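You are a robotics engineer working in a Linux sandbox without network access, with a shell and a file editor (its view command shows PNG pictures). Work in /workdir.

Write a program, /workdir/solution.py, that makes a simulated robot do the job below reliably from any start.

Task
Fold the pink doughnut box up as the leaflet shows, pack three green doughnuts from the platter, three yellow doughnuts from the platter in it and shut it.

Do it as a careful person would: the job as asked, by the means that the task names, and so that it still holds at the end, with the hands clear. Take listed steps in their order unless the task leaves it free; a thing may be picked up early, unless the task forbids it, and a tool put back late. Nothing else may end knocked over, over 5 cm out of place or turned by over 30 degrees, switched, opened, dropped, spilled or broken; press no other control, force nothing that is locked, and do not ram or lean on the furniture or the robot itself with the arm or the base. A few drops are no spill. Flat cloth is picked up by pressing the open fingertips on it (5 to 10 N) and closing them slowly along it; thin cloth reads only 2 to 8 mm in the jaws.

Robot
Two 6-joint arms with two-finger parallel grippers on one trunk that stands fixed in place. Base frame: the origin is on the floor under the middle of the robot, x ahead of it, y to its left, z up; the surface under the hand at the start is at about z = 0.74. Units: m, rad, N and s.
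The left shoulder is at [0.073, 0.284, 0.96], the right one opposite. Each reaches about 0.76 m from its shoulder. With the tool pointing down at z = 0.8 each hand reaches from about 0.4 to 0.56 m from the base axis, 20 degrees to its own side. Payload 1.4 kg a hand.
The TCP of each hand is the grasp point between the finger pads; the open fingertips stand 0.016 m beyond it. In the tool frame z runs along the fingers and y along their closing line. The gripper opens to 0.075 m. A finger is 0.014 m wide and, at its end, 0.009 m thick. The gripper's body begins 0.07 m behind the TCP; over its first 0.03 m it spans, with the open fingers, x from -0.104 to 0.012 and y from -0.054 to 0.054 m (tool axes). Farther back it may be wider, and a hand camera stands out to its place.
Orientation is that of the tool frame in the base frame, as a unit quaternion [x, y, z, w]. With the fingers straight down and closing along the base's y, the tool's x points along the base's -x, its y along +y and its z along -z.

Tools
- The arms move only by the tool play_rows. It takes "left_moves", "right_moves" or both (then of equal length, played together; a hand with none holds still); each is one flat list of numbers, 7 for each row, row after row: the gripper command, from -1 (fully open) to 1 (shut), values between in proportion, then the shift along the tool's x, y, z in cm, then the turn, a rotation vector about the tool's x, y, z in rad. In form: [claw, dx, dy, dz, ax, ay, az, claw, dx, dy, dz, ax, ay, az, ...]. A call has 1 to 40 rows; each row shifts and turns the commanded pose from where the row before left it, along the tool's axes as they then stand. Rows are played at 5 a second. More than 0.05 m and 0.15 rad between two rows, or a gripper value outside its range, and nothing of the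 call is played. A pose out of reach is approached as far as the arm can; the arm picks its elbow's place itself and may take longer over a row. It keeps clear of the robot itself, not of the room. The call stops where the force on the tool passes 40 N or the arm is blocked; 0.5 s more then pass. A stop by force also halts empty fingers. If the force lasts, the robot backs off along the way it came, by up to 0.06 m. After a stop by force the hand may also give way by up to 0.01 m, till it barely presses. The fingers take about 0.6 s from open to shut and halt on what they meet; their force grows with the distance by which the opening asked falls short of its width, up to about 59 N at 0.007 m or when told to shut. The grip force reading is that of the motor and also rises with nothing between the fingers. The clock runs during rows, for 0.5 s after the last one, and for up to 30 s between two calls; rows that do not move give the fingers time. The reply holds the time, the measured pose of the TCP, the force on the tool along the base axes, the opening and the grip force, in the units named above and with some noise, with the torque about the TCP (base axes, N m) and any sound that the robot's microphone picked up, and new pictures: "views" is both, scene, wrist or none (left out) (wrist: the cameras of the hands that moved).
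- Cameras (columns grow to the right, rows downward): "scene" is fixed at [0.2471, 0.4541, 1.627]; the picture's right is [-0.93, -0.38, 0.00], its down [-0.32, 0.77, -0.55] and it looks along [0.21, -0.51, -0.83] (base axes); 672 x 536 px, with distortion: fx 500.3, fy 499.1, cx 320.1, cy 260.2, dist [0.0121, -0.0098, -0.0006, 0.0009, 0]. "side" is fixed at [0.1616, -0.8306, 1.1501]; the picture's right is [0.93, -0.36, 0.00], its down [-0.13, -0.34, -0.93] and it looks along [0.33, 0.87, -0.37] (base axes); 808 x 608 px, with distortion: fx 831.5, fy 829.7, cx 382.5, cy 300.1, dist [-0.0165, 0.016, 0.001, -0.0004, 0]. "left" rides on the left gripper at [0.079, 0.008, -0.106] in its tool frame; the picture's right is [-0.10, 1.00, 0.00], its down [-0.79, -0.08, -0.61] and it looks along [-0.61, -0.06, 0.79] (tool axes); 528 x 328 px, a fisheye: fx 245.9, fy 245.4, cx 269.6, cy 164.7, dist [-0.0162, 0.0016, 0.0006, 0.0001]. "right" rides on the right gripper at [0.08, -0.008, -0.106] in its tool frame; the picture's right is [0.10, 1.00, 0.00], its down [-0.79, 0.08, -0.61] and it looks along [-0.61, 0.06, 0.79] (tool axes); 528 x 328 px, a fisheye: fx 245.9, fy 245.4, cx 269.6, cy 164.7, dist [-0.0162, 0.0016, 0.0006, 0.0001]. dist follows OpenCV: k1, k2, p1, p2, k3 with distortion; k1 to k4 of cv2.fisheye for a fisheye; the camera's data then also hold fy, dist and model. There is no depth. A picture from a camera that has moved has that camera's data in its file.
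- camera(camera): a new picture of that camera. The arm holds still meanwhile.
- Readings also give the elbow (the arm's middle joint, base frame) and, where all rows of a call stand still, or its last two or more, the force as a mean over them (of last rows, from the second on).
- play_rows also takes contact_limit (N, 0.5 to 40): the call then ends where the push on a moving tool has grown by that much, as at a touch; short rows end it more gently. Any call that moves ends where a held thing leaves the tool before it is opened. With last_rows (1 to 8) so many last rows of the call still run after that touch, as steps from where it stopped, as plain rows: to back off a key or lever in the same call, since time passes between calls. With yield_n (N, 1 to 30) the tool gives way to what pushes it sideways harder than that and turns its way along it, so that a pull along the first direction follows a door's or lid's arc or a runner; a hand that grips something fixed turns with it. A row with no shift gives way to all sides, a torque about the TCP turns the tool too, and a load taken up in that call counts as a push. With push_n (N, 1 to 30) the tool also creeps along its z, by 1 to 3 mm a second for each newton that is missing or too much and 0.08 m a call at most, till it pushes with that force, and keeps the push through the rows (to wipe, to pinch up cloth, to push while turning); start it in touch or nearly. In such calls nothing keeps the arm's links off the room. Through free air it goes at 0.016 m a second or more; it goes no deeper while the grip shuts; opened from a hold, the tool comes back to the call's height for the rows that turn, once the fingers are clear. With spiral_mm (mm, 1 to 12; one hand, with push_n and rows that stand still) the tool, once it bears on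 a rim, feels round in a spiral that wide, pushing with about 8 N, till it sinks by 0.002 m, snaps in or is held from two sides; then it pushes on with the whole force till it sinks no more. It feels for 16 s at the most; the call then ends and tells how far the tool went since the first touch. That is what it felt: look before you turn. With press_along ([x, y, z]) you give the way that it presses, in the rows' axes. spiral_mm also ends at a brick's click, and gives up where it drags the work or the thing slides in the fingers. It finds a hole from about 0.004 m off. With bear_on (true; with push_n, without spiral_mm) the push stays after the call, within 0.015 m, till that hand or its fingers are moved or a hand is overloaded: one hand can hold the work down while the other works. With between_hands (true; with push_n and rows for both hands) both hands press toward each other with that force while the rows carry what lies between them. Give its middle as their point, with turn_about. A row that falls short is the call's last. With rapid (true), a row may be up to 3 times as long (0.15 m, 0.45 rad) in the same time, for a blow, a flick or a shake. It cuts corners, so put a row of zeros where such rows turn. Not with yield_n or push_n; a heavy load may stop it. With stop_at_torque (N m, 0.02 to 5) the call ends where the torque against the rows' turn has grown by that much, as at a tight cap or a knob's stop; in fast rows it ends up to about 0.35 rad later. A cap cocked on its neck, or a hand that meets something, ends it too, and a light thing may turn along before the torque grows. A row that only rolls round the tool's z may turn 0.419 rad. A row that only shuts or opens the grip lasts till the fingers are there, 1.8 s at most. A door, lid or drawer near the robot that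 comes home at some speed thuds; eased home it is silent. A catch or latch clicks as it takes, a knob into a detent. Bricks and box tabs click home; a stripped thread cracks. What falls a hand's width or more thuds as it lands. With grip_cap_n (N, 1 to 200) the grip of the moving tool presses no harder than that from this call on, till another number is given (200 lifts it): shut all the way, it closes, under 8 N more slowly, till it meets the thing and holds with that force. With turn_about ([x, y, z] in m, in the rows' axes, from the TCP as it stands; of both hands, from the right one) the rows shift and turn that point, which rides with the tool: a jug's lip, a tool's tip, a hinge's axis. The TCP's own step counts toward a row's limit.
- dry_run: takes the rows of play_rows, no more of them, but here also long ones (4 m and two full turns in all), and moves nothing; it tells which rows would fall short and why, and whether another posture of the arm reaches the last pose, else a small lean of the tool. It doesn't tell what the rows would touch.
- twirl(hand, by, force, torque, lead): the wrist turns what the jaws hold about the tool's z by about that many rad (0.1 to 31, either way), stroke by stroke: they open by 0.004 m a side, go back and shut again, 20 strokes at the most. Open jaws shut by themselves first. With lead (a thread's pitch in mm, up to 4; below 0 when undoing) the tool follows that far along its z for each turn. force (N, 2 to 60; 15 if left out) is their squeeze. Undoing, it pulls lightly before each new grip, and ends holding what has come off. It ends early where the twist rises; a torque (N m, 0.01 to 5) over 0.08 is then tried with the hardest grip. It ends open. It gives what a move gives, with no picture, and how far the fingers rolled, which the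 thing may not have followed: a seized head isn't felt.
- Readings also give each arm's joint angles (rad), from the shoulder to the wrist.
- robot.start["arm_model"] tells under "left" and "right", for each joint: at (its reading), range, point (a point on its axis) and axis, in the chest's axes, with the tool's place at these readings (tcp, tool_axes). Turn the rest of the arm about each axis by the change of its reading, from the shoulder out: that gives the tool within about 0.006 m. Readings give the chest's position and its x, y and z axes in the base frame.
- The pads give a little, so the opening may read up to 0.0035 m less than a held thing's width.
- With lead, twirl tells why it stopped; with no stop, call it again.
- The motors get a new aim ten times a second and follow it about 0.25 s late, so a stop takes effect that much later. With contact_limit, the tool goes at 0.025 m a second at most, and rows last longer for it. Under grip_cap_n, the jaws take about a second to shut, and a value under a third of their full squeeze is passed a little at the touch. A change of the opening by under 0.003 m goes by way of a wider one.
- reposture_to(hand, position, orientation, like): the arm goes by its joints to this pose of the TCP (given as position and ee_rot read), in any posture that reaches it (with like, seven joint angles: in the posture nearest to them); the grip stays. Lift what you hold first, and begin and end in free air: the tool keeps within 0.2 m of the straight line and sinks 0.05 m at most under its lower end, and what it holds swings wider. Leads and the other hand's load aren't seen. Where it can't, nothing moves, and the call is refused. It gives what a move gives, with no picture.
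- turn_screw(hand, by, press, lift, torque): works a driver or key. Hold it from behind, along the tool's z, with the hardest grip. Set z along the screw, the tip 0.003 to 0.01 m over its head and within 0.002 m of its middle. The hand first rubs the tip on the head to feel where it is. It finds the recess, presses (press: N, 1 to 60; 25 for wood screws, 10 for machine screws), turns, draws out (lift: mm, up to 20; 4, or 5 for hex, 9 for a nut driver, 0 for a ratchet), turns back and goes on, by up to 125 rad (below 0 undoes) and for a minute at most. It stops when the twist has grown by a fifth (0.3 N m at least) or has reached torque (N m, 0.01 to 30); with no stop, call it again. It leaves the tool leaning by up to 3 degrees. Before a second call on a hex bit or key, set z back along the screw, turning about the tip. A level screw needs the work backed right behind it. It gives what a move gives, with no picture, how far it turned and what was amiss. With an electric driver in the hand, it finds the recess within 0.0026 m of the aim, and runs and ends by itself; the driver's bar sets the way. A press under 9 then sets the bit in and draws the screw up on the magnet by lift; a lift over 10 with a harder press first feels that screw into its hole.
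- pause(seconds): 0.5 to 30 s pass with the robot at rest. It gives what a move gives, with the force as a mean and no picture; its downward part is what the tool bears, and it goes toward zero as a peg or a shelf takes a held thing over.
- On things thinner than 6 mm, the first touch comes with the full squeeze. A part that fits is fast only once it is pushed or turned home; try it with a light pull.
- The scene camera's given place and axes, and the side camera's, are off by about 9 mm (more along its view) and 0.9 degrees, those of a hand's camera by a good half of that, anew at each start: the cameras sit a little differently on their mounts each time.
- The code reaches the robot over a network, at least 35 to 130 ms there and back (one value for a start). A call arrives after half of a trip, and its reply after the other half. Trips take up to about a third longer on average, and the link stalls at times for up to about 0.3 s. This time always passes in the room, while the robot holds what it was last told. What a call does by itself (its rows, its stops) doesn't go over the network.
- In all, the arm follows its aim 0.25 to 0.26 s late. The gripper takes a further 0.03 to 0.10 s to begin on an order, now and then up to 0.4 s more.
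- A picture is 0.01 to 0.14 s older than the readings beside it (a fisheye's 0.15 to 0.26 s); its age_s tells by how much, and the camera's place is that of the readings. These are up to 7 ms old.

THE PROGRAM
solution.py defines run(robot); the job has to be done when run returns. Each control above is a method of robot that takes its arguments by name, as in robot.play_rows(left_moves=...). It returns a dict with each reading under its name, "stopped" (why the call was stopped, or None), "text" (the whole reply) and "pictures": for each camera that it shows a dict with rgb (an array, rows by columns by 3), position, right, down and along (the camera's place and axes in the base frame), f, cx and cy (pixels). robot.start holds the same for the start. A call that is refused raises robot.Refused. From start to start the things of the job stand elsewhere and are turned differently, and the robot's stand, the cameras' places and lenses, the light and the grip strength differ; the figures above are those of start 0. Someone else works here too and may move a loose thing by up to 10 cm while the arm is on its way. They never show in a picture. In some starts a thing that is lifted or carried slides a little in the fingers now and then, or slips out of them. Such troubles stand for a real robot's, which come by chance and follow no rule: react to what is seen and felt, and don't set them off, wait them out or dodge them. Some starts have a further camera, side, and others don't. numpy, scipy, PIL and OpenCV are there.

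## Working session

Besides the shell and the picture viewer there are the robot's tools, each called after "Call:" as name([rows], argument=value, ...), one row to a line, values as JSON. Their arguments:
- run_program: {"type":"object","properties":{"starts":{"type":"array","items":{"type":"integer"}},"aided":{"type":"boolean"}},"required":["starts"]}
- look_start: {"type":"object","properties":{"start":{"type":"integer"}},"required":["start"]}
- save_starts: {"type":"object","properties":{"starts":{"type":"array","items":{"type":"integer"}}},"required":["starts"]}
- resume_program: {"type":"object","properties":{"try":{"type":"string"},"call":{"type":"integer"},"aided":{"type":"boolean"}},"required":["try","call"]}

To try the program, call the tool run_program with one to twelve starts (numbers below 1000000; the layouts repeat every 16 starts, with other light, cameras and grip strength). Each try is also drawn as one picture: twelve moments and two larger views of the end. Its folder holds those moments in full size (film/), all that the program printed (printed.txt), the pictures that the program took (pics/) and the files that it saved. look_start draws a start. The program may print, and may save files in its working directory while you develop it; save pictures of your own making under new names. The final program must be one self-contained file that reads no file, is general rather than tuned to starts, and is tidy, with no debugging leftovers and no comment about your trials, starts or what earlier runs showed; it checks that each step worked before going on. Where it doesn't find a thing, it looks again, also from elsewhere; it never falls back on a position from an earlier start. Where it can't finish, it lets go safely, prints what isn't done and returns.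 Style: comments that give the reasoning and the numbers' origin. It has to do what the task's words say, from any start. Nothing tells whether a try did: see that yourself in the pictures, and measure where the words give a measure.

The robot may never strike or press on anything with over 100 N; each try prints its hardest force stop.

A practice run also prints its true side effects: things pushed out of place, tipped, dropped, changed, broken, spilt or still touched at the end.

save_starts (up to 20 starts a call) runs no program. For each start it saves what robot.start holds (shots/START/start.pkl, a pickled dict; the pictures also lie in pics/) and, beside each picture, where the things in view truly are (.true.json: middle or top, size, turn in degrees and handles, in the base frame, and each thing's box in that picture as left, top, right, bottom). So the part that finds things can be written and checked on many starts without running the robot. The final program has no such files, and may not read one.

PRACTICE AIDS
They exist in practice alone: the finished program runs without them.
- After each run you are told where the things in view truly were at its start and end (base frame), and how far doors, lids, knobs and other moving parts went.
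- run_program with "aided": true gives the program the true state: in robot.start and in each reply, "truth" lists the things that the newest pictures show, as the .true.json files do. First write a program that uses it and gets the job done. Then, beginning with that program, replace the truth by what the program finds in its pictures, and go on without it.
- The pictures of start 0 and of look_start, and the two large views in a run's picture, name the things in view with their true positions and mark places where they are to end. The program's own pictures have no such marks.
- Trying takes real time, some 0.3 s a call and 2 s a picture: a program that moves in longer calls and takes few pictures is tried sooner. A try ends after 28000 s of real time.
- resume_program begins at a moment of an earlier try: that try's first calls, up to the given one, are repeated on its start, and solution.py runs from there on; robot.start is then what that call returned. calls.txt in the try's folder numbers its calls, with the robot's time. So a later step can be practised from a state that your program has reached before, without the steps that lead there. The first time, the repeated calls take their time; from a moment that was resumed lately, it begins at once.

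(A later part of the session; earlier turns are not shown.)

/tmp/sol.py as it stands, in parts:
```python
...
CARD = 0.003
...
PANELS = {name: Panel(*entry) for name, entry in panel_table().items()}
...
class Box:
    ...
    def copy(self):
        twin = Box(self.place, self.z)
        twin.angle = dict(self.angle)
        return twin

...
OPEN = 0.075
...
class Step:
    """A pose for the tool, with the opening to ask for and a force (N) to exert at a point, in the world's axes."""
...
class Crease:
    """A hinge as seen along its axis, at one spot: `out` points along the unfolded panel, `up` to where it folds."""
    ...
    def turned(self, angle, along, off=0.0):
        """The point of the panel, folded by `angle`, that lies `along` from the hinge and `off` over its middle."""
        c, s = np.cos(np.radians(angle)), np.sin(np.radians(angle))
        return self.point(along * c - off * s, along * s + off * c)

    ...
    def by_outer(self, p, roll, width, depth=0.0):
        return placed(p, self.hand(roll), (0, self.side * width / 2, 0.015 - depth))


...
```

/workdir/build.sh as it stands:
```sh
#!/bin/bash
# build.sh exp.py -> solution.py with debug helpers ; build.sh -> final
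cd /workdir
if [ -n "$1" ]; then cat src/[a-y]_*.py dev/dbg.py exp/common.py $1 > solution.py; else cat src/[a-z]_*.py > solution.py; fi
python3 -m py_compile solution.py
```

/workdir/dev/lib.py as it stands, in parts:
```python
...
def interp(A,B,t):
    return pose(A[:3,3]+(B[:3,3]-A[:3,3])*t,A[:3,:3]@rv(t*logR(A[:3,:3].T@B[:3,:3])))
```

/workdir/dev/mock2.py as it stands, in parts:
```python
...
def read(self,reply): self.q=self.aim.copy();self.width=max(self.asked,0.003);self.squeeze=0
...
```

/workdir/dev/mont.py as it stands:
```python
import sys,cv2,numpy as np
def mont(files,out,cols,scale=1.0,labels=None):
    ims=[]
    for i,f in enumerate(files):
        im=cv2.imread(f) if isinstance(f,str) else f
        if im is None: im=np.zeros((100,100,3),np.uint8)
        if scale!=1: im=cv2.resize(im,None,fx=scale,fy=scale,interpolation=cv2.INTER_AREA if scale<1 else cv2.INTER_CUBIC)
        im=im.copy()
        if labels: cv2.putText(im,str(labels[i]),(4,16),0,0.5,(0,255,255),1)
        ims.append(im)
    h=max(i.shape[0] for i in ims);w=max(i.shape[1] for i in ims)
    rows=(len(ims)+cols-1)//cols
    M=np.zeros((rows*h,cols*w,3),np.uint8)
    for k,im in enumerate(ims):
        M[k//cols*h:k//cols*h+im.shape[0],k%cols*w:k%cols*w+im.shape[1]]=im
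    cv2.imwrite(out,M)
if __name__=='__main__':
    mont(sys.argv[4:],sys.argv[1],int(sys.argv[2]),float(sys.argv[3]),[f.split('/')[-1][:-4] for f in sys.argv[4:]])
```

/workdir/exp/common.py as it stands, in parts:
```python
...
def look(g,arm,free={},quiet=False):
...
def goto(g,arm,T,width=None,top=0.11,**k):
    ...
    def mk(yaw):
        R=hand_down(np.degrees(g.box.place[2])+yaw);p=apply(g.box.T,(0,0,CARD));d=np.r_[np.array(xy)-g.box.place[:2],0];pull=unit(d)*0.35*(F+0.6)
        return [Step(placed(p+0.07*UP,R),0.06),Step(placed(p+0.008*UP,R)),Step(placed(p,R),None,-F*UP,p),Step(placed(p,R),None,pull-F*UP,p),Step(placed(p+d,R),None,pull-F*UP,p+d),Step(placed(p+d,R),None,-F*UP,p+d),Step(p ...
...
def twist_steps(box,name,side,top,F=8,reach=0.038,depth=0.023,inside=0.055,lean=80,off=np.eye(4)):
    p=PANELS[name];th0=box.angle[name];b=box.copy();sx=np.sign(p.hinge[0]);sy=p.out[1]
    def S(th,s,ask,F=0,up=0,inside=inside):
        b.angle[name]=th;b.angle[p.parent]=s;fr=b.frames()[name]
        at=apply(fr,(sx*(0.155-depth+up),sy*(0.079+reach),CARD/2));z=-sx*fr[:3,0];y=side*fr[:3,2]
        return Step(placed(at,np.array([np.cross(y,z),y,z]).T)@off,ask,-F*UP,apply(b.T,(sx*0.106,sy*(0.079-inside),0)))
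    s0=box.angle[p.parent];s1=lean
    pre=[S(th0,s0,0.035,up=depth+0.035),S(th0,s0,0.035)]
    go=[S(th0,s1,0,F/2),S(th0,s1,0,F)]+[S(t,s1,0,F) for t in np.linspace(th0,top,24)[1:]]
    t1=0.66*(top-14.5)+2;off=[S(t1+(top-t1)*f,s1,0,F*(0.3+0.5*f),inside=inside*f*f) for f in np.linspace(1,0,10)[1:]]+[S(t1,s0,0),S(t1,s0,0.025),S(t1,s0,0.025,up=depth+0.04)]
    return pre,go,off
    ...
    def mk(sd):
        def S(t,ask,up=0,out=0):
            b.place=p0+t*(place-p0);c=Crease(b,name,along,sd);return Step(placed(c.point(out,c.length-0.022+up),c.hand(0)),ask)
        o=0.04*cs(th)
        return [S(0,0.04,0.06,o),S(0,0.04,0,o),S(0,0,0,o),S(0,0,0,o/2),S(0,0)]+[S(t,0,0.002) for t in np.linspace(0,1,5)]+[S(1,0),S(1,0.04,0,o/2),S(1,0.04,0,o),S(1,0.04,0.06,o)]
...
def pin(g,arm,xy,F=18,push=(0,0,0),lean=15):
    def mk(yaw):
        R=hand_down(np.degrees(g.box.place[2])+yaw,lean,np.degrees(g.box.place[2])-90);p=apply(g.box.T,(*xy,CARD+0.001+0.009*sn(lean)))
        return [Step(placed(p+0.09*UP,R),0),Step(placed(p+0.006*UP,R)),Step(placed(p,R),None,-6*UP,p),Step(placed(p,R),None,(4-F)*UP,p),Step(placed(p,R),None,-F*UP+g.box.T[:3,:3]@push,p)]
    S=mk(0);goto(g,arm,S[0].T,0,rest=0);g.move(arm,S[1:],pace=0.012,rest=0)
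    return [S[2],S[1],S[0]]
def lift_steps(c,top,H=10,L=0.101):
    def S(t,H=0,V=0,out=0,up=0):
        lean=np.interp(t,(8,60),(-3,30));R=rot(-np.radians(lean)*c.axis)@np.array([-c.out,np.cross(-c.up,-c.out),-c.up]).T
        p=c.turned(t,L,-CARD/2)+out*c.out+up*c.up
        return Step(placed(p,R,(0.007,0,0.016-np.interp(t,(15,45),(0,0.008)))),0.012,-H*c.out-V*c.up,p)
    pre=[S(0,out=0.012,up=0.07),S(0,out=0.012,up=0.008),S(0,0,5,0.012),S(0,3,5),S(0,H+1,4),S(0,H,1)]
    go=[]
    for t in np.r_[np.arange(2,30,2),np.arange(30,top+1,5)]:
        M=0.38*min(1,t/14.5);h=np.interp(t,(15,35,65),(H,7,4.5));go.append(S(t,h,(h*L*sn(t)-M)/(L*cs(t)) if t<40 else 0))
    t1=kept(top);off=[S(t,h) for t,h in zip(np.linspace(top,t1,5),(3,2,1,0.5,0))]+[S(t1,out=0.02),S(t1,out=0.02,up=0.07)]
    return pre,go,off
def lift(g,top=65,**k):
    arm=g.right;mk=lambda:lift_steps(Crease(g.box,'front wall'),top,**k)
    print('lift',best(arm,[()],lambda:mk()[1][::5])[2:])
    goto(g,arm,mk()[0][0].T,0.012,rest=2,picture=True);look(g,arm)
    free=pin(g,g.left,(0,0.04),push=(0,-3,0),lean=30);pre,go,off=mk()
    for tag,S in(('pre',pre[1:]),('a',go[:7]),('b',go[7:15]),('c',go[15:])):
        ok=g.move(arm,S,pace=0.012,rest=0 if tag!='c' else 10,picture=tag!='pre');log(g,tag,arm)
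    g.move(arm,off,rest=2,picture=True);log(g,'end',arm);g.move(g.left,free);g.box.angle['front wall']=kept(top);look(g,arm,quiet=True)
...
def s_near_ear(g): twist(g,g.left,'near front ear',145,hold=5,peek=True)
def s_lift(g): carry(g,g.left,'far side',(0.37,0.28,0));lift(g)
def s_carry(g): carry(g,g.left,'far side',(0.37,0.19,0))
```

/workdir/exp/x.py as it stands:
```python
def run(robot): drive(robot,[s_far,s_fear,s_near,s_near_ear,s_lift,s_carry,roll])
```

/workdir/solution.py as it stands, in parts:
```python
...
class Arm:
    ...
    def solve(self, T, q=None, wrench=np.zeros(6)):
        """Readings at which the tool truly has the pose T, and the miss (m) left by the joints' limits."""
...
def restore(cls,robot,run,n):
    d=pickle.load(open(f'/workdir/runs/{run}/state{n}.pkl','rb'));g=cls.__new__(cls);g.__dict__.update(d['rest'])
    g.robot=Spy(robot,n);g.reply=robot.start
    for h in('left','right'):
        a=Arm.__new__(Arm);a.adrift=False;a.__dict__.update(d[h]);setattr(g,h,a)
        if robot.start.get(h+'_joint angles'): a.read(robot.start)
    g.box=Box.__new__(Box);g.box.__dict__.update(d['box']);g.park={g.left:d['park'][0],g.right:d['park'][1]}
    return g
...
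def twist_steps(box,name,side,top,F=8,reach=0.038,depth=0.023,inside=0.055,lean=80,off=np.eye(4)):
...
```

```bash
cd /workdir; cat src/c_view.py; cat dev/mock2.py; cat dev/z.py; ls start0 start0/pics shots/0 shots/0/pics; ls runs | tail -20
```

```text
# ----------------------------------------------------------------------------- pictures

class View:
    """One picture with its lens and the camera's pose T (columns: right, down, along, place)."""

    def __init__(self, picture):
        self.rgb = np.asarray(picture["rgb"])
        self.T = pose(picture["position"], np.array([picture[k] for k in ("right", "down", "along")]).T)
        self.focal = np.array([picture["f"], picture.get("fy", picture["f"])])
        self.centre = np.array([picture["cx"], picture["cy"]])
        self.dist = np.array(picture.get("dist", [0] * 5), float)
        self.fisheye = picture.get("model") == "fisheye"
        smooth = cv2.GaussianBlur(self.rgb.astype(np.float32), (0, 0), 0.7)
        self.light = smooth.mean(2)
        # Red against green tells the card from the grey table whatever the brightness.
        self.pink = (smooth[..., 0] - smooth[..., 1]) / (smooth[..., 0] + smooth[..., 1] + 30)
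        self.smooth = smooth

    def project(self, P, T=None):
        T = self.T if T is None else T
        x, y, z = np.moveaxis((P - T[:3, 3]) @ T[:3, :3], -1, 0)
        k = self.dist
        if self.fisheye:
            r = np.hypot(x, y) + 1e-12
            t = np.arctan2(r, z)
            scale = t * np.polyval([*k[3::-1], 1], t * t) / r
            u, v = x * scale, y * scale
        else:
            a, b = x / np.maximum(z, 1e-3), y / np.maximum(z, 1e-3)
            r2 = np.minimum(a * a + b * b, 1.5)
            scale = 1 + r2 * (k[0] + r2 * (k[1] + r2 * k[4]))
            u = a * scale + 2 * k[2] * a * b + k[3] * (r2 + 2 * a * a)
            v = b * scale + k[2] * (r2 + 2 * b * b) + 2 * k[3] * a * b
        return np.stack([u, v], -1) * self.focal + self.centre

    def rays(self, uv, T=None):
        T = self.T if T is None else T
        p = (np.asarray(uv, float) - self.centre) / self.focal
        r = np.linalg.norm(p, axis=-1, keepdims=True) + 1e-12
        if self.fisheye:
            t = r
            for _ in range(3):
                t = r / np.polyval([*self.dist[3::-1], 1], t * t)
            d = np.concatenate([p / r * np.sin(t), np.cos(t)], -1)
        else:
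            d = np.concatenate([p / (1 + r * r * (self.dist[0] + r * r * self.dist[1])), np.ones_like(r)], -1)
        return unit(d) @ T[:3, :3].T

    @staticmethod
    def sample(image, uv, outside=0.0):
        return map_coordinates(image, [uv[..., 1], uv[..., 0]], order=1, cval=outside)

    def fingertips(self, expected):
        """Pixel of each dark finger's end near where it is expected, or NaN where the ground is too dark."""
        found = np.full((2, 2), np.nan)
        grey = self.rgb.astype(np.float32).mean(2)
        for i, (u, v) in enumerate(expected.astype(int) - 18):
            patch = cv2.resize(grey[v:v + 48, u:u + 36], None, fx=4, fy=4, interpolation=cv2.INTER_CUBIC)
            dark, bright = np.percentile(patch, [3, 60])
            if bright - dark < 35:
                continue
            _, labels, stats, _ = cv2.connectedComponentsWithStats((patch < (dark + bright) / 2).astype(np.uint8))
            rows, cols = np.nonzero(labels == 1 + stats[1:, cv2.CC_STAT_AREA].argmax())
            if rows.min() > 2:
                found[i] = u + (cols[rows < rows.min() + 4].mean() + 0.5) / 4 - 0.5, v + rows.min() / 4 - 0.5
        return found


def card_mask(view):
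    """+1 where the picture shows pink card, -1 where it shows something else, 0 where it is too dark to tell."""
    r, g, b = np.moveaxis(view.smooth, -1, 0)
    lit = view.light > 0.33 * np.percentile(view.light, 80)
    grey = np.median(view.pink[lit & (view.pink < np.percentile(view.pink[lit], 50))])
    # Icing and dough are reddish too, but lack blue.
    card = (view.pink > grey + 0.07) & (b > 0.72 * g)
    return np.where(lit, np.where(card, 1.0, -1.0), 0.0).astype(np.float32)


def find_blank(view, z=TABLE):
    """Place of the flat blank, by sliding its outline over the picture as seen from above, and the match (0..1)."""
    cell, half = 0.005, 72
    xs, ys = np.arange(-0.15, 1.0, cell), np.arange(-0.5, 0.95, cell)
    ground = np.stack([*np.meshgrid(xs, ys, indexing="ij"), np.full((len(xs), len(ys)), z)], -1)
    seen = view.sample(card_mask(view), view.project(ground)).astype(np.float32)
    best = (-1.0, None)
    for yaw in np.radians(np.arange(-180, 180, 4)):
        shape = np.zeros((2 * half + 1,) * 2, np.uint8)
        for p in PANELS.values():
            cv2.fillPoly(shape, [np.round(apply(on_table(0, 0, yaw), p.outline)[:, 1::-1] / cell + half).astype(int)], 1)
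        rim = cv2.dilate(shape, np.ones((9, 9), np.uint8)) - shape
        score = cv2.matchTemplate(seen, shape / np.float32(2 * shape.sum()) - rim / np.float32(2 * rim.sum()), cv2.TM_CCORR)
        i, j = np.unravel_index(score.argmax(), score.shape)
        if score[i, j] > best[0]:
            best = (float(score[i, j]), (xs[i + half], ys[j + half], yaw))
    return best[1], best[0]


class Outline:
    """The stretches of the box's edges that a camera should see against the background, and where it does."""

    def __init__(self, view, T, box, reach):
        frames, eye = box.frames(), T[:3, 3]
        names, local, world, outward = [], [], [], []
        for name, p in PANELS.items():
            # The colour ends at the rim of whichever face is turned to the camera.
            face = np.sign(apply(inv(frames[name]), eye)[2] - CARD / 2)
            points = p.points + UP * face * CARD / 3
            names += [name] * len(points)
            local.append(points)
            world.append(apply(frames[name], points))
            outward.append(p.point_normals @ frames[name][:3, :3].T)
        local, world, outward = map(np.concatenate, (local, world, outward))
        along = np.concatenate([np.cross(frames[n][:3, 2], p.point_normals @ frames[n][:3, :3].T) for n, p in PANELS.items()])
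        uv = view.project(world, T)
        tangent = unit(view.project(world + 0.001 * along, T) - uv)
        normal = np.c_[tangent[:, 1], -tangent[:, 0]]
        normal *= np.sign(((view.project(world + 0.001 * outward, T) - uv) * normal).sum(1))[:, None]
        free = [np.isinf(first_hit(frames, eye, view.rays(uv + k * normal, T))[0]) for k in (-4, 4)]
        size = np.array(view.rgb.shape[1::-1])
        keep = ~free[0] & free[1] & (uv > 4).all(1) & (uv < size - 5).all(1)
        uv, normal = uv[keep], normal[keep]

        steps = np.arange(-reach - 3, reach + 3.01, 0.5)
        line = uv[:, None] + normal[:, None] * steps[None, :, None]
        pink, light = view.sample(view.pink, line, np.nan), view.sample(view.light, line)
        drop = np.nan_to_num(pink[:, :-6] - pink[:, 6:])
        dark = 0.33 * np.percentile(view.light, 80)  # fingers and arms
        drop[np.minimum(light[:, :-6], light[:, 6:]) < dark] = 0
        k, i = np.clip(drop.argmax(1), 1, drop.shape[1] - 2), np.arange(len(uv))
        a, b, c = drop[i, k - 1], drop[i, k], drop[i, k + 1]
        offset = steps[k + 3] + 0.5 * np.clip(0.5 * (a - c) / np.minimum(a - 2 * b + c, -1e-6), -1, 1)
        found = (b > 0.04) & (light[i, np.minimum(k + 9, len(steps) - 1)] > dark)
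        self.expected = int((light[:, len(steps) // 2 - 6:len(steps) // 2 + 7].min(1) > dark).sum())
        self.view, self.normal = view, normal[found]
        self.uv = (uv + normal * offset[:, None])[found]
        self.local, self.names = local[keep][found], np.array(names)[keep][found]
        self.groups = {name: self.names == name for name in set(self.names)}

    def misfit(self, T, frames):
        """Pixels by which each stretch of the model lies off the edge found."""
        world = np.empty_like(self.local)
        for name, members in self.groups.items():
            world[members] = apply(frames[name], self.local[members])
        return ((self.view.project(world, T) - self.uv) * self.normal).sum(1)


def locate_camera(view, box, reaches):
    """Camera pose that lays the box's outline on the picture, its covariance, and the share of the outline met."""
    T, frames = view.T, box.frames()
    for reach in reaches:
        outline = Outline(view, T, box, reach)
        if len(outline.uv) < 25:
            return T, None, 0.0
        for _ in range(3):
            r, J = jacobian(lambda x: outline.misfit(T @ nudge(x), frames), np.zeros(6))
            w = 1 / (1 + (r / (0.15 * reach)) ** 2)
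            normal = J.T @ (J * w[:, None])
            T = T @ nudge(-np.linalg.solve(normal + np.diag([1e4] * 3 + [1e3] * 3) * reach / 3, J.T @ (w * r)))
    # Neighbouring edge points err together, hence a whole pixel of doubt for each.
    return T, np.linalg.inv(normal + 1e-3 * np.eye(6)), (np.abs(r) < 1).sum() / max(outline.expected, 1)


def track(views, box, free, reaches=(14, 8, 5, 3)):
    """Fit the box's place and the creases in `free` (name: doubt in degrees) to the views.
    Returns the new box, the share of its outline that was met, and the doubt left in each free angle."""
    names, count = list(free), len(views)
    # A calibrated hand camera is good to about a millimetre and 0.2 degrees.
    spread = np.r_[0.02, 0.02, 0.1, [free[n] for n in names], ([0.001] * 3 + [0.003] * 3) * count]
    x = np.zeros(len(spread))

    def state(x):
        change, trial = x * spread, box.copy()
        trial.place = box.place + change[:3]
        for name, d in zip(names, change[3:]):
            trial.angle[name] += d
        return trial, [v.T @ nudge(d) for v, d in zip(views, change[3 + len(names):].reshape(-1, 6))]

    def misfit(x):
        trial, cameras = state(x)
        frames = trial.frames()
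        return np.concatenate([o.misfit(T, frames) for o, T in zip(outlines, cameras)])

    for reach in reaches:
        trial, cameras = state(x)
        outlines = [Outline(v, T, trial, reach) for v, T in zip(views, cameras)]
        if sum(len(o.uv) for o in outlines) < 20:
            return box, 0.0, dict(free)
        for _ in range(2):
            r, J = jacobian(misfit, x, 1e-3)
            w = 1 / (1 + (r / (0.2 * reach)) ** 2) / (0.4 * reach) ** 2
            normal = J.T @ (J * w[:, None]) + np.eye(len(x))
            x = x - np.linalg.solve(normal, J.T @ (w * r) + x)
    doubt = np.sqrt(np.diag(np.linalg.inv(normal))) * spread
    share = (np.abs(misfit(x)) < 1.2).sum() / max(sum(o.expected for o in outlines), 1)
    return state(x)[0], share, dict(zip(names, doubt[3:]))


"""offline run against a stand-in robot: catches python errors and prints plans"""
import sys,os,runpy,pickle,numpy as np
S=(0,runpy.run_path('/workdir/solution.py'))[1];G=S['run'].__globals__
st=pickle.load(open(f'/workdir/shots/{sys.argv[1]}/start.pkl','rb'))
class Mock:
    class Refused(Exception): pass
    def __init__(s): s.start={k:v for k,v in st.items() if 'joint' not in k};s.r=dict(st,text='')
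    def play_rows(s,**k):
        for h in('left','right'):
            for r in np.reshape(k.get(h+'_moves',[]),(-1,7)):
                if np.linalg.norm(r[1:4])>5 or np.linalg.norm(r[4:])>0.15 or abs(r[0])>1: print('MOCK bad row',r)
        return dict(s.r)
    def camera(s,**k): return dict(st,text='')
def read(self,reply): self.q=self.aim.copy();self.width=max(self.asked,0.003);self.squeeze=0
G['Arm'].read=read
def look(g,arm,free={},tag='',**k):
    for n in free:
        if g.box.angle[n]<5: g.box.angle[n]=18
G['look']=look;G['log']=G['full']=lambda *a:None;G['MOCK']=True
dr=G['drive'];G['drive']=lambda r,st,state=None:dr(r,st,state or ('052_start14',14))
os.makedirs('/tmp/mock_start0',exist_ok=True);os.chdir('/tmp/mock_start0')
S['run'](Mock())
import sys,glob,cv2,numpy as np
from mont import mont
# z.py run cam cols scale [x0 y0 x1 y1] [first:last:step]
run,cam,cols,sc=sys.argv[1],sys.argv[2],int(sys.argv[3]),float(sys.argv[4])
a=sys.argv[5:];sl=slice(None)
if a and ':' in a[-1]: sl=slice(*[int(x) if x else None for x in a.pop().split(':')])
fs=[f for f in sorted(glob.glob(f'/workdir/runs/{run}/pics/*_{cam}.png')) if '/000_' not in f][sl]
ims=[cv2.imread(f) for f in fs]
if a: x0,y0,x1,y1=map(int,a);ims=[i[y0:y1,x0:x1] for i in ims]
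mont(ims,'/workdir/view/a.png',cols,sc,[f.split('/')[-1][:3] for f in fs])
shots/0:
pics
start.pkl

shots/0/pics:
000_left.json
000_left.png
000_left.true.json
000_right.json
000_right.png
000_right.true.json
000_scene.json
000_scene.png
000_scene.true.json
000_side.json
000_side.png
000_side.true.json

start0:
pics

start0/pics:
000_left.json
000_left.png
000_right.json
000_right.png
000_scene.json
000_scene.png
000_side.json
000_side.png
043_start12
043_start14
044_start12
044_start14
045_start12
046_start12
046_start14
047_start14
047_start28
048_start14
048_start28
049_start14
050_start12
050_start14
050_start30
051_start14
051_start28
052_start14
052_start28
053_start14
```

View /workdir/start0/pics/000_scene.png

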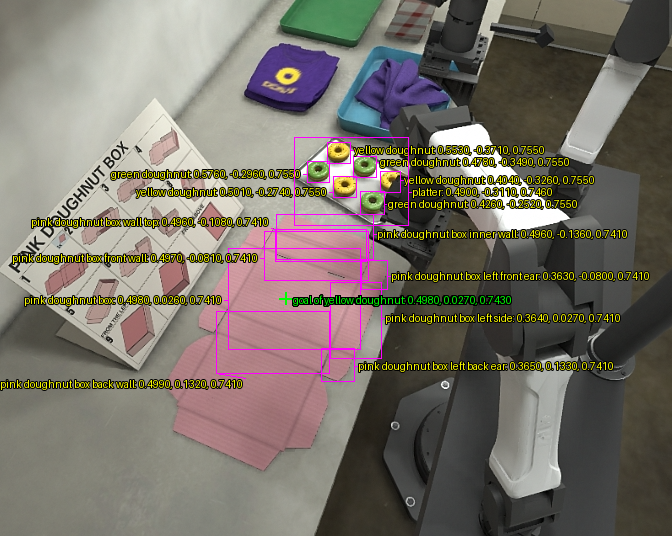

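View /workdir/start0/pics/000_side.png

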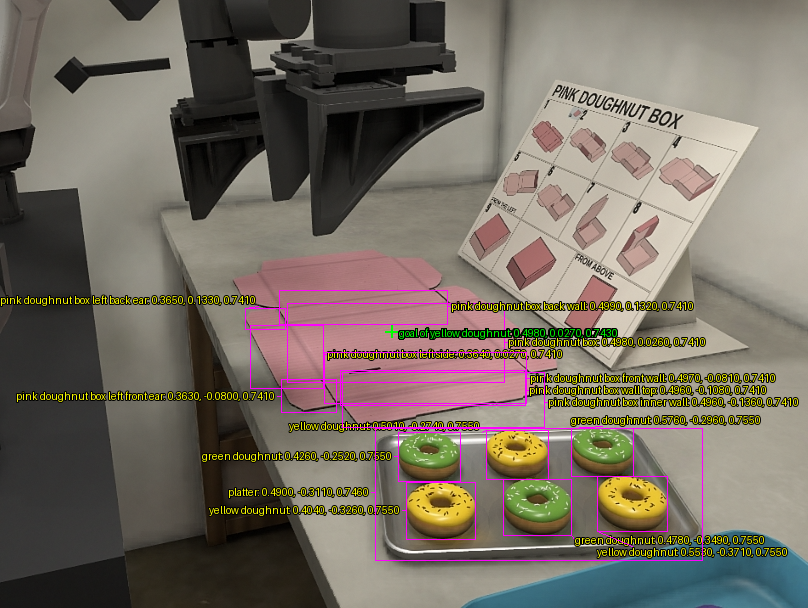

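```bash
cd /workdir; python3 - <<'E'
import re
s=open('exp/common.py').read()
a=s.index('def lift_steps');b=s.index('    go=[]\n    for t in np.r_[np.arange(2,30,2)')
s=s[:a]+'''def lift_steps(c,top,H=10,L=0.101):
    def S(t,H=0,V=0,out=0,up=0):
        p=c.turned(t,L,-CARD/2)+out*c.out+up*c.up
        return Step(c.by_outer(p,np.interp(t,(8,60),(-6,-30)),OPEN,np.interp(t,(15,45),(-0.001,0.008))),OPEN,-H*c.out-V*c.up,p)
    pre=[S(0,out=0.012,up=0.07),S(0,out=0.012,up=0.008),S(0,0,5,0.012),S(0,3,5),S(0,H+1,4),S(0,H,1)]
'''+s[b:]
s=s.replace("arm=g.right;mk=lambda:lift_steps(Crease(g.box,'front wall'),top,**k)","arm=g.right;mk=lambda:lift_steps(Crease(g.box,'front wall',0,-1),top,**k)")
s=s.replace("goto(g,arm,mk()[0][0].T,0.012,rest=2,picture=True);look(g,arm)\n    free=pin(g,g.left,(0,0.04)","goto(g,arm,mk()[0][0].T,OPEN,rest=2,picture=True);look(g,arm)\n    free=pin(g,g.left,(0,0.04)")
open('exp/common.py','w').write(s)
E
./build.sh exp/x.py && python3 dev/mock2.py 14
```

```text
pinch fs -1 m0.6 e-0 [w3 g0 F18] [w3 g0 F11]  => 18
fold fs -1 m0.1 d0 18>152 [w3 g0 F0]  => 88.6875
carry [0,0,0] 
saved 30 
twist ffe 1 l79 m0.2 e[0,0,0] [w3 g0 F8]  => 84.1725 moved [0,0,0]
carry [0,0,0] 
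saved 37 
pinch ns 1 m0.5 e0 [w3 g0 F20] [w3 g0 F16]  => 18
fold ns 1 m0.1 d90 18>152 [w3 g0 F3]  => 88.6875
saved 49 
twist nfe 1 l83 m0.6 e[0,0,0] [w3 g0 F6]  => 84.1725 moved [0,0,0]
saved 54 
carry [0,0,0] 
lift (np.float64(0.015207132389346142), np.float64(0.002704970972564079))
saved 65 
carry [0,0,0] 
saved 67 
roll (-1, -10) 0.000 0.46
saved 80 
```

```bash
cd /workdir; sed -i "s/def s_lift(g): carry(g,g.left,'far side',(0.37,0.28,0))/def s_lift(g): carry(g,g.left,'far side',(0.365,0.24,0))/" exp/common.py; echo "def run(robot): drive(robot,[s_far,s_fear,s_near,s_near_ear,s_lift])" > exp/x.py; ./build.sh exp/x.py && python3 dev/mock2.py 14 | grep lift
```

```text
lift (np.float64(2.235355631706482e-05), np.float64(0.7122125436990218))
```

Call:
run_program(starts=[14,28], aided=true)

```text
start 14: the program ran to its end; ended at 109 s after 30 calls; force stops 0; side effects: none; picture: runs/054_start14/film.png
truly, at the start (base frame, m): pink doughnut box middle [0.449, 0.243, 0.741], turned -5.0 degrees; green doughnut middle [0.445, -0.131, 0.755], turned -69.0 degrees; pink doughnut box inside top [0.449, 0.245, 0.743], turned -5.0 degrees; green doughnut middle [0.385, -0.039, 0.755], turned 78.0 degrees; green doughnut middle [0.537, -0.07, 0.755], turned 2.0 degrees; yellow doughnut middle [0.522, -0.147, 0.755], turned 73.0 degrees; yellow doughnut middle [0.369, -0.115, 0.755], turned 149.0 degrees; yellow doughnut middle [0.461, -0.055, 0.755], turned -140.0 degrees; pink doughnut box left front ear middle [0.307, 0.148, 0.741], turned to -0.0 degrees (shut 90.0, open 0.0); pink doughnut box left side middle [0.316, 0.255, 0.741], turned to 0.0 degrees (shut 90.0, open 0.0); pink doughnut box front wall middle [0.44, 0.138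, 0.741], turned to -0.0 degrees (shut 90.0, open 0.0); pink doughnut box wall top middle [0.437, 0.11, 0.741], turned to -0.0 degrees (shut 90.0, open 0.0); pink doughnut box inner wall middle [0.435, 0.083, 0.741], turned to -0.0 degrees (shut 90.0, open 0.0); platter middle [0.453, -0.093, 0.746], turned -102.0 degrees; pink doughnut box left back ear middle [0.326, 0.361, 0.741], turned to 0.0 degrees (shut 90.0, open 0.0); pink doughnut box back wall middle [0.459, 0.349, 0.741], turned to -0.0 degrees (shut 90.0, open 0.0)
truly, at the end (base frame, m): pink doughnut box middle [0.359, 0.297, 0.741], turned 0.0 degrees; green doughnut middle [0.445, -0.131, 0.755], turned -69.0 degrees; pink doughnut box inside top [0.359, 0.299, 0.743], turned 0.0 degrees; green doughnut middle [0.385, -0.039, 0.755], turned 78.0 degrees; green doughnut middle [0.537, -0.07, 0.755], turned 2.0 degrees; yellow doughnut middle [0.522, -0.147, 0.755], turned 73.0 degrees; yellow doughnut middle [0.369, -0.115, 0.755], turned 149.0 degrees; yellow doughnut middle [0.461, -0.055, 0.755], turned -140.0 degrees; pink doughnut box right side middle [0.468, 0.297, 0.766], turned to 89.3 degrees (shut 90.0, open 0.0); pink doughnut box right back ear middle [0.477, 0.401, 0.766], turned to -20.0 degrees (shut 90.0, open 0.0); pink doughnut box right front ear middle [0.478, 0.191, 0.766], turned to -19.6 degrees (shut 90.0, open 0.0); pink doughnut box back wall middle [0.359, 0.403, 0.742], turned to 0.0 degrees (shut 90.0, open 0.0); pink doughnut box front wall middle [0.359, 0.191, 0.742], turned to 0.0 degrees (shut 90.0, open 0.0); pink doughnut box wall top middle [0.359, 0.163, 0.742], turned to 0.0 degrees (shut 90.0, open 0.0); pink doughnut box inner wall middle [0.359, 0.136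, 0.742], turned to 0.0 degrees (shut 90.0, open 0.0); pink doughnut box right lid wing middle [0.482, 0.508, 0.742], turned to 0.1 degrees (shut 90.0, open 0.0)
truly, parts that move: pink doughnut box left front ear turns from 90 (shut) to 0 (open) degrees: -0 at the start, -0 to -0 on the way, -0 at the end; pink doughnut box left side turns from 90 (shut) to 0 (open) degrees: 0 at the start, 0 to 0.2 on the way, 0.2 at the end; pink doughnut box front wall turns from 90 (shut) to 0 (open) degrees: -0 at the start, -0 to 0.1 on the way, 0 at the end; pink doughnut box wall top turns from 90 (shut) to 0 (open) degrees: -0 at the start, -0 to -0 on the way, 0 at the end; pink doughnut box inner wall turns from 90 (shut) to 0 (open) degrees: -0 at the start, -0 to -0 on the way, 0 at the end; pink doughnut box left back ear turns from 90 (shut) to 0 (open) degrees: 0 at the start, 0 to 0.2 on the way, 0.2 at the end; pink doughnut box back wall turns from 90 (shut) to 0 (open) degrees: -0 at the start, -0 to 0.1 on the way, 0 at the end; pink doughnut box left lid wing turns from 90 (shut) to 0 (open) degrees: 0 at the start, 0 to 0 on the way, 0 at the end
  look 0.98 [21,-11] -7 
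pinch fs -1 m0.6 e-1 [w68 g12 F18] [w29 g0 F7]  => 17.5
27 top l[77,0,18] e[-2,0,0] r[0,0,0] F[2,0,1] R5 w1.7 g50 box[-7,8,1]y0t0 fs=151 ffe=-42 fbe=-42
fold fs -1 m0.2 d0 18>152 [w2 g50 F1]  => 89.3
carry [-1,-1,-12] 
saved 30 
FAILED twist far front ear out of reach 0.018617204792142614

start 28: the program ran to its end; ended at 128 s after 37 calls; force stops 0; side effects: none; picture: runs/054_start28/film.png
truly, at the start (base frame, m): pink doughnut box middle [0.399, 0.234, 0.741], turned -7.0 degrees; green doughnut middle [0.421, -0.054, 0.755], turned 114.0 degrees; pink doughnut box inside top [0.399, 0.236, 0.743], turned -7.0 degrees; green doughnut middle [0.448, -0.207, 0.755], turned -170.0 degrees; green doughnut middle [0.511, -0.117, 0.755], turned 43.0 degrees; yellow doughnut middle [0.525, -0.193, 0.755], turned -99.0 degrees; yellow doughnut middle [0.435, -0.13, 0.755], turned -28.0 degrees; yellow doughnut middle [0.498, -0.04, 0.755], turned -175.0 degrees; purple t-shirt middle [0.375, -0.473, 0.77]; pink doughnut box left front ear middle [0.254, 0.143, 0.741], turned to -0.0 degrees (shut 90.0, open 0.0); washing basket middle [0.37, -0.465, 0.762], turned -90.0 degrees; pink doughnut box front wall middle [0.386, 0.129, 0.741], turned to -0.0 degrees (shut 90.0, open 0.0); pink doughnut box wall top middle [0.383, 0.101, 0.741], turned to -0.0 degrees (shut 90.0, open 0.0); pink doughnut box inner wall middle [0.38, 0.074, 0.741], turned to -0.0 degrees (shut 90.0, open 0.0); pink doughnut box left side middle [0.266, 0.25, 0.741], turned to 0.0 degrees (shut 90.0, open 0.0); pink doughnut box right front ear middle [0.519, 0.112, 0.741], turned to -0.0 degrees (shut 90.0, open 0.0)
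truly, at the end (base frame, m): pink doughnut box middle [0.367, 0.283, 0.741], turned -2.0 degrees; green doughnut middle [0.421, -0.054, 0.755], turned 114.0 degrees; pink doughnut box inside top [0.367, 0.285, 0.743], turned -2.0 degrees; green doughnut middle [0.448, -0.207, 0.755], turned -170.0 degrees; green doughnut middle [0.511, -0.117, 0.755], turned 43.0 degrees; yellow doughnut middle [0.525, -0.193, 0.755], turned -99.0 degrees; yellow doughnut middle [0.435, -0.13, 0.755], turned -28.0 degrees; yellow doughnut middle [0.498, -0.04, 0.755], turned -175.0 degrees; pink doughnut box right side middle [0.476, 0.279, 0.766], turned to 89.2 degrees (shut 90.0, open 0.0); pink doughnut box right front ear middle [0.482, 0.173, 0.766], turned to -19.4 degrees (shut 90.0, open 0.0); pink doughnut box right back ear middle [0.489, 0.383, 0.766], turned to -19.7 degrees (shut 90.0, open 0.0); pink doughnut box front wall middle [0.363, 0.177, 0.742], turned to 0.0 degrees (shut 90.0, open 0.0); pink doughnut box back wall middle [0.371, 0.389, 0.742], turned to 0.0 degrees (shut 90.0, open 0.0); pink doughnut box wall top middle [0.362, 0.149, 0.742], turned to -0.0 degrees (shut 90.0, open 0.0); pink doughnut box inner wall middle [0.361, 0.122, 0.742], turned to -0.0 degrees (shut 90.0, open 0.0); box leaflet middle [0.703, 0.193, 0.873], turned -87.0 degrees
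truly, parts that move: pink doughnut box left front ear turns from 90 (shut) to 0 (open) degrees: -0 at the start, -0 to -0 on the way, 0 at the end; pink doughnut box front wall turns from 90 (shut) to 0 (open) degrees: -0 at the start, -0 to 0.2 on the way, 0 at the end; pink doughnut box wall top turns from 90 (shut) to 0 (open) degrees: -0 at the start, -0 to -0 on the way, -0 at the end; pink doughnut box inner wall turns from 90 (shut) to 0 (open) degrees: -0 at the start, -0 to -0 on the way, -0 at the end; pink doughnut box left side turns from 90 (shut) to 0 (open) degrees: 0 at the start, 0 to 0.2 on the way, 0.2 at the end; pink doughnut box right front ear turns from 90 (shut) to 0 (open) degrees: -0 at the start, -42.2 to -0 on the way, -19.4 at the end; pink doughnut box left back ear turns from 90 (shut) to 0 (open) degrees: 0 at the start, 0 to 0.2 on the way, 0.2 at the end; pink doughnut box back wall turns from 90 (shut) to 0 (open) degrees: -0 at the start, -0 to 0.1 on the way, 0 at the end
  look 0.98 [21,-28] -1 
pinch fs -1 m0.6 e-3 [w70 g7 F18] [w18 g0 F10]  => 9.7
pinch fs -1 m0.6 e-4 [w71 g8 F18] [w41 g10 F10]  => 16.3
34 top l[78,0,20] e[0,0,2] r[0,-1,0] F[2,0,2] R5 w2.0 g55 box[8,-4,1]y-2t0 fs=152 ffe=-42 fbe=-43
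fold fs 1 m0.1 d0 16>152 [w2 g55 F2]  => 89.2
carry [-2,0,-3] 
saved 37 
FAILED twist far front ear out of reach 0.013365631521134855
```

```bash
cd /workdir; cat > dev/ld.py <<'E'
import runpy,pickle,numpy as np
G=runpy.run_path('/workdir/solution.py')['run'].__globals__
globals().update({k:v for k,v in G.items() if not k.startswith('__')})
class _R:
    Refused=Exception;start={}
def state(run,n): return restore(Rig,_R(),run,n)
E
cd dev; python3 - <<'E'
from ld import *
g=state('054_start14',30);a=g.left;print(a.range,g.box.place,g.box.angle['far front ear'])
for yaw in(0,):
  for sd in(1,-1):
    P=twist_steps(g.box,'far front ear',sd,145,lean=82)
    for st in [P[0][-1],P[1][1],P[1][6],P[1][12],P[1][18],P[1][-1]]:
        q,e=a.solve(st.T);print(sd,q,round(e,3))
E
```

```text
[[-2.583  3.019]
 [-1.536  2.059]
 [ 0.035  3.054]
 [-1.536  1.536]
 [ 0.035  3.107]
 [-2.059  2.059]] [ 0.364  0.289 -0.012] -19.6
1 [0.171 0.794 1.545 0.844 1.589 2.039] 0.019
1 [0.166 0.924 1.31  1.077 1.573 2.039] 0.017
1 [0.191 0.923 1.306 1.078 1.596 1.514] 0.0
1 [0.196 0.939 1.278 1.091 1.595 0.768] 0.0
1 [0.205 0.945 1.266 1.096 1.594 0.028] 0.0
1 [ 0.214  0.938  1.278  1.09   1.593 -0.713] 0.0
-1 [ 0.365  0.969  1.205  1.005  1.617 -0.828] 0.0
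-1 [ 0.347  1.143  0.89   1.267  1.575 -0.849] 0.0
-1 [ 0.387  0.914  1.308  1.078  1.57  -1.434] 0.0
-1 [ 0.404  0.717  1.658  0.923  1.618 -2.039] 0.03
-1 [-0.208  0.713  1.767  0.93   1.33   2.039] 0.172
-1 [-0.015  0.746  1.629  0.942  1.561  2.039] 0.038
```

```bash
cd /workdir; python3 - <<'E'
s=open('exp/common.py').read()
s=s.replace("p=PANELS[name];th0=box.angle[name];b=box.copy()","p=PANELS[name];th0=max(-8,box.angle[name]);b=box.copy()")
open('exp/common.py','w').write(s)
E
echo "def run(robot): drive(robot,[s_fear,s_near,s_near_ear,s_lift],state=('054_start14',30))" > exp/x.py; ./build.sh exp/x.py && python3 dev/mock2.py 14 | grep -E "twist|lift|FAIL"
```

```text
twist ffe 1 l79 m0.1 e[0,0,0] [w3 g0 F8]  => 84.1725 moved [0,0,0]
twist nfe 1 l83 m0.6 e[0,0,0] [w3 g0 F6]  => 84.1725 moved [0,0,0]
lift (np.float64(2.2134153806782078e-05), np.float64(0.7101966902307634))
```

Call:
resume_program(try="054_start14", call=30, aided=true)

```text
start 14: the program ran to its end; ended at 248 s after 41 calls; force stops 0; side effects: none; picture: runs/055_start14/film.png
truly, at the start (base frame, m): pink doughnut box middle [0.449, 0.243, 0.741], turned -5.0 degrees; green doughnut middle [0.445, -0.131, 0.755], turned -69.0 degrees; pink doughnut box inside top [0.449, 0.245, 0.743], turned -5.0 degrees; green doughnut middle [0.385, -0.039, 0.755], turned 78.0 degrees; green doughnut middle [0.537, -0.07, 0.755], turned 2.0 degrees; yellow doughnut middle [0.522, -0.147, 0.755], turned 73.0 degrees; yellow doughnut middle [0.369, -0.115, 0.755], turned 149.0 degrees; yellow doughnut middle [0.461, -0.055, 0.755], turned -140.0 degrees; pink doughnut box left front ear middle [0.307, 0.148, 0.741], turned to -0.0 degrees (shut 90.0, open 0.0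); pink doughnut box left side middle [0.316, 0.255, 0.741], turned to 0.0 degrees (shut 90.0, open 0.0); pink doughnut box front wall middle [0.44, 0.138, 0.741], turned to -0.0 degrees (shut 90.0, open 0.0); pink doughnut box wall top middle [0.437, 0.11, 0.741], turned to -0.0 degrees (shut 90.0, open 0.0); pink doughnut box inner wall middle [0.435, 0.083, 0.741], turned to -0.0 degrees (shut 90.0, open 0.0); platter middle [0.453, -0.093, 0.746], turned -102.0 degrees; pink doughnut box left back ear middle [0.326, 0.361, 0.741], turned to 0.0 degrees (shut 90.0, open 0.0); pink doughnut box back wall middle [0.459, 0.349, 0.741], turned to -0.0 degrees (shut 90.0, open 0.0)
truly, at the end (base frame, m): pink doughnut box middle [0.358, 0.25, 0.742], turned 1.0 degrees; green doughnut middle [0.445, -0.131, 0.755], turned -69.0 degrees; pink doughnut box inside top [0.358, 0.251, 0.743], turned 1.0 degrees; green doughnut middle [0.385, -0.039, 0.755], turned 78.0 degrees; green doughnut middle [0.537, -0.07, 0.755], turned 2.0 degrees; yellow doughnut middle [0.522, -0.147, 0.755], turned 73.0 degrees; yellow doughnut middle [0.369, -0.115, 0.755], turned 149.0 degrees; yellow doughnut middle [0.461, -0.055, 0.755], turned -140.0 degrees; pink doughnut box back wall middle [0.357, 0.356, 0.742], turned to 0.1 degrees (shut 90.0, open 0.0); pink doughnut box inner wall middle [0.36, 0.088, 0.742], turned to 0.2 degrees (shut 90.0, open 0.0); pink doughnut box wall top middle [0.36, 0.115, 0.742], turned to 0.1 degrees (shut 90.0, open 0.0); pink doughnut box front wall middle [0.36, 0.143, 0.742], turned to -0.0 degrees (shut 90.0, open 0.0); pink doughnut box right side middle [0.468, 0.251, 0.766], turned to 89.2 degrees (shut 90.0, open 0.0); pink doughnut box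 left side middle [0.246, 0.248, 0.766], turned to 83.1 degrees (shut 90.0, open 0.0); pink doughnut box left back ear middle [0.245, 0.354, 0.766], turned to -1.0 degrees (shut 90.0, open 0.0); pink doughnut box left front ear middle [0.276, 0.167, 0.769], turned to 83.4 degrees (shut 90.0, open 0.0)
truly, parts that move: pink doughnut box left front ear turns from 90 (shut) to 0 (open) degrees: -0 at the start, -10.6 to 143.2 on the way, 83.4 at the end; pink doughnut box left side turns from 90 (shut) to 0 (open) degrees: 0 at the start, 0 to 141.1 on the way, 83.1 at the end; pink doughnut box front wall turns from 90 (shut) to 0 (open) degrees: -0 at the start, -0 to 4.9 on the way, -0 at the end; pink doughnut box wall top turns from 90 (shut) to 0 (open) degrees: -0 at the start, -0 to 4.2 on the way, 0.1 at the end; pink doughnut box inner wall turns from 90 (shut) to 0 (open) degrees: -0 at the start, -0 to 3.7 on the way, 0.2 at the end; pink doughnut box left back ear turns from 90 (shut) to 0 (open) degrees: 0 at the start, -10.9 to 0.4 on the way, -1 at the end; pink doughnut box back wall turns from 90 (shut) to 0 (open) degrees: -0 at the start, -0.2 to 2.4 on the way, 0.1 at the end; pink doughnut box left lid wing turns from 90 (shut) to 0 (open) degrees: 0 at the start, 0 to 0.1 on the way, 0.1 at the end
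state ([0.357, 0.299, 0.741], 0.0, 0) {'fs': 89, 'ffe': -18, 'fbe': -19}
twist ffe 1 l79 m0.1 e[0,0,3] [w2 g51 F10] top135.1 y-5  => 78.7 moved [4,14,-94]
carry [0,1,-4] 
saved 42 
pinch ns 1 m0.5 e5 [w63 g15 F21] [w40 g14 F13]  => 17.7
  TXT 52 the left forearm leant on something, up to 21 N
  TXT 53 the left forearm leant on something, up to 20 N
53 top l[-154,-1,50] e[15,-1,33] r[-1,-1,1] F[17,3,15] R12 w2.2 g11 box[-82,2,17]y1t8 ns=141 nbe=-11 nfe=-11 ffe=78
  TXT 54 the left forearm leant on something, up to 20 N
fold ns 1 m0.1 d90 18>152 [w2 g11 F15]  => 83.5
saved 54 
twist nfe 1 l83 m0.6 e[4,0,2] [w2 g51 F8] top143.2 y3  => 83.6 moved [-5,3,33]
saved 59 
carry [-2,3,-7] 
lift (np.float64(2.5689678069376124e-05), np.float64(0.7161178698113876))
  TXT 62 right hand out of reach, approached as far as the arm can: row 14 (row 14: the arm would meet the other arm; short by 0.009 m and 0.0 rad)
  look 0.85 [-2,3] 1 
65 pre r[-7,-143,7] e[-7,3,2] r[0,2,-1] F[-1,-10,2] R9 w75.0 g0 box[-3,4,1]y0t0 nfe=83 ns=83 nbe=-1
66 a r[-7,-143,24] e[-7,0,-7] r[0,1,0] F[-1,-9,-4] R5 w75.0 g0 box[-3,4,1]y0t0 iw=4 wt=4 fw=5
67 b r[1,-90,66] e[1,44,8] r[9,-1,1] F[0,1,-3] R5 w75.0 g0 box[-3,4,1]y0t0 fw=-0 wt=0 iw=0
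68 c r[-2,-68,111] e[-2,22,7] r[5,-1,1] F[0,0,1] R3 w75.0 g0 box[-3,4,1]y0t0
69 end r[-3,-152,122] e[-3,-1,-10] r[-1,1,0] F[0,2,-4] R1 w75.0 g0 box[-3,4,1]y0t0
saved 71
```

```bash
cd /workdir; ls runs/055_start14 runs/055_start14/film runs/055_start14/pics | head -80; cat runs/055_start14/calls.txt | cut -c1-150 | sed -n 48,58p
```

```text
runs/055_start14:
calls.txt
film
film.png
pics
printed.txt
solution.py
state42.pkl
state54.pkl
state59.pkl
state71.pkl

runs/055_start14/film:
00_0s.png
01_21s.png
02_43s.png
03_58s.png
04_75s.png
05_96s.png
06_110s.png
07_132s.png
08_158s.png
09_182s.png
10_219s.png
11_248s.png

runs/055_start14/pics:
046_left.json
046_left.png
050_scene.json
050_scene.png
051_right.json
051_right.png
052_left.json
052_left.png
053_left.json
053_left.png
058_left.json
058_left.png
059_left.json
059_left.png
062_left.json
062_left.png
064_left.json
064_left.png
071_left.json
071_left.png
077_left.json
077_left.png
078_left.json
078_left.png
080_left.json
080_left.png
084_left.json
084_left.png
086_left.json
086_left.png
088_left.json
088_left.png
090_right.json
090_right.png
095_right.json
095_right.png
096_right.json
096_right.png
097_right.json
097_right.png
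098_right.json
098_right.png
101_right.json
101_right.png
48 155.5 s play_rows
49 158.4 s play_rows
50 161.2 s play_rows
51 163.1 s play_rows
52 171.9 s play_rows
53 178.1 s play_rows
54 182.4 s play_rows
55 189.5 s play_rows
56 193.0 s play_rows
57 201.8 s play_rows
58 204.4 s play_rows
```

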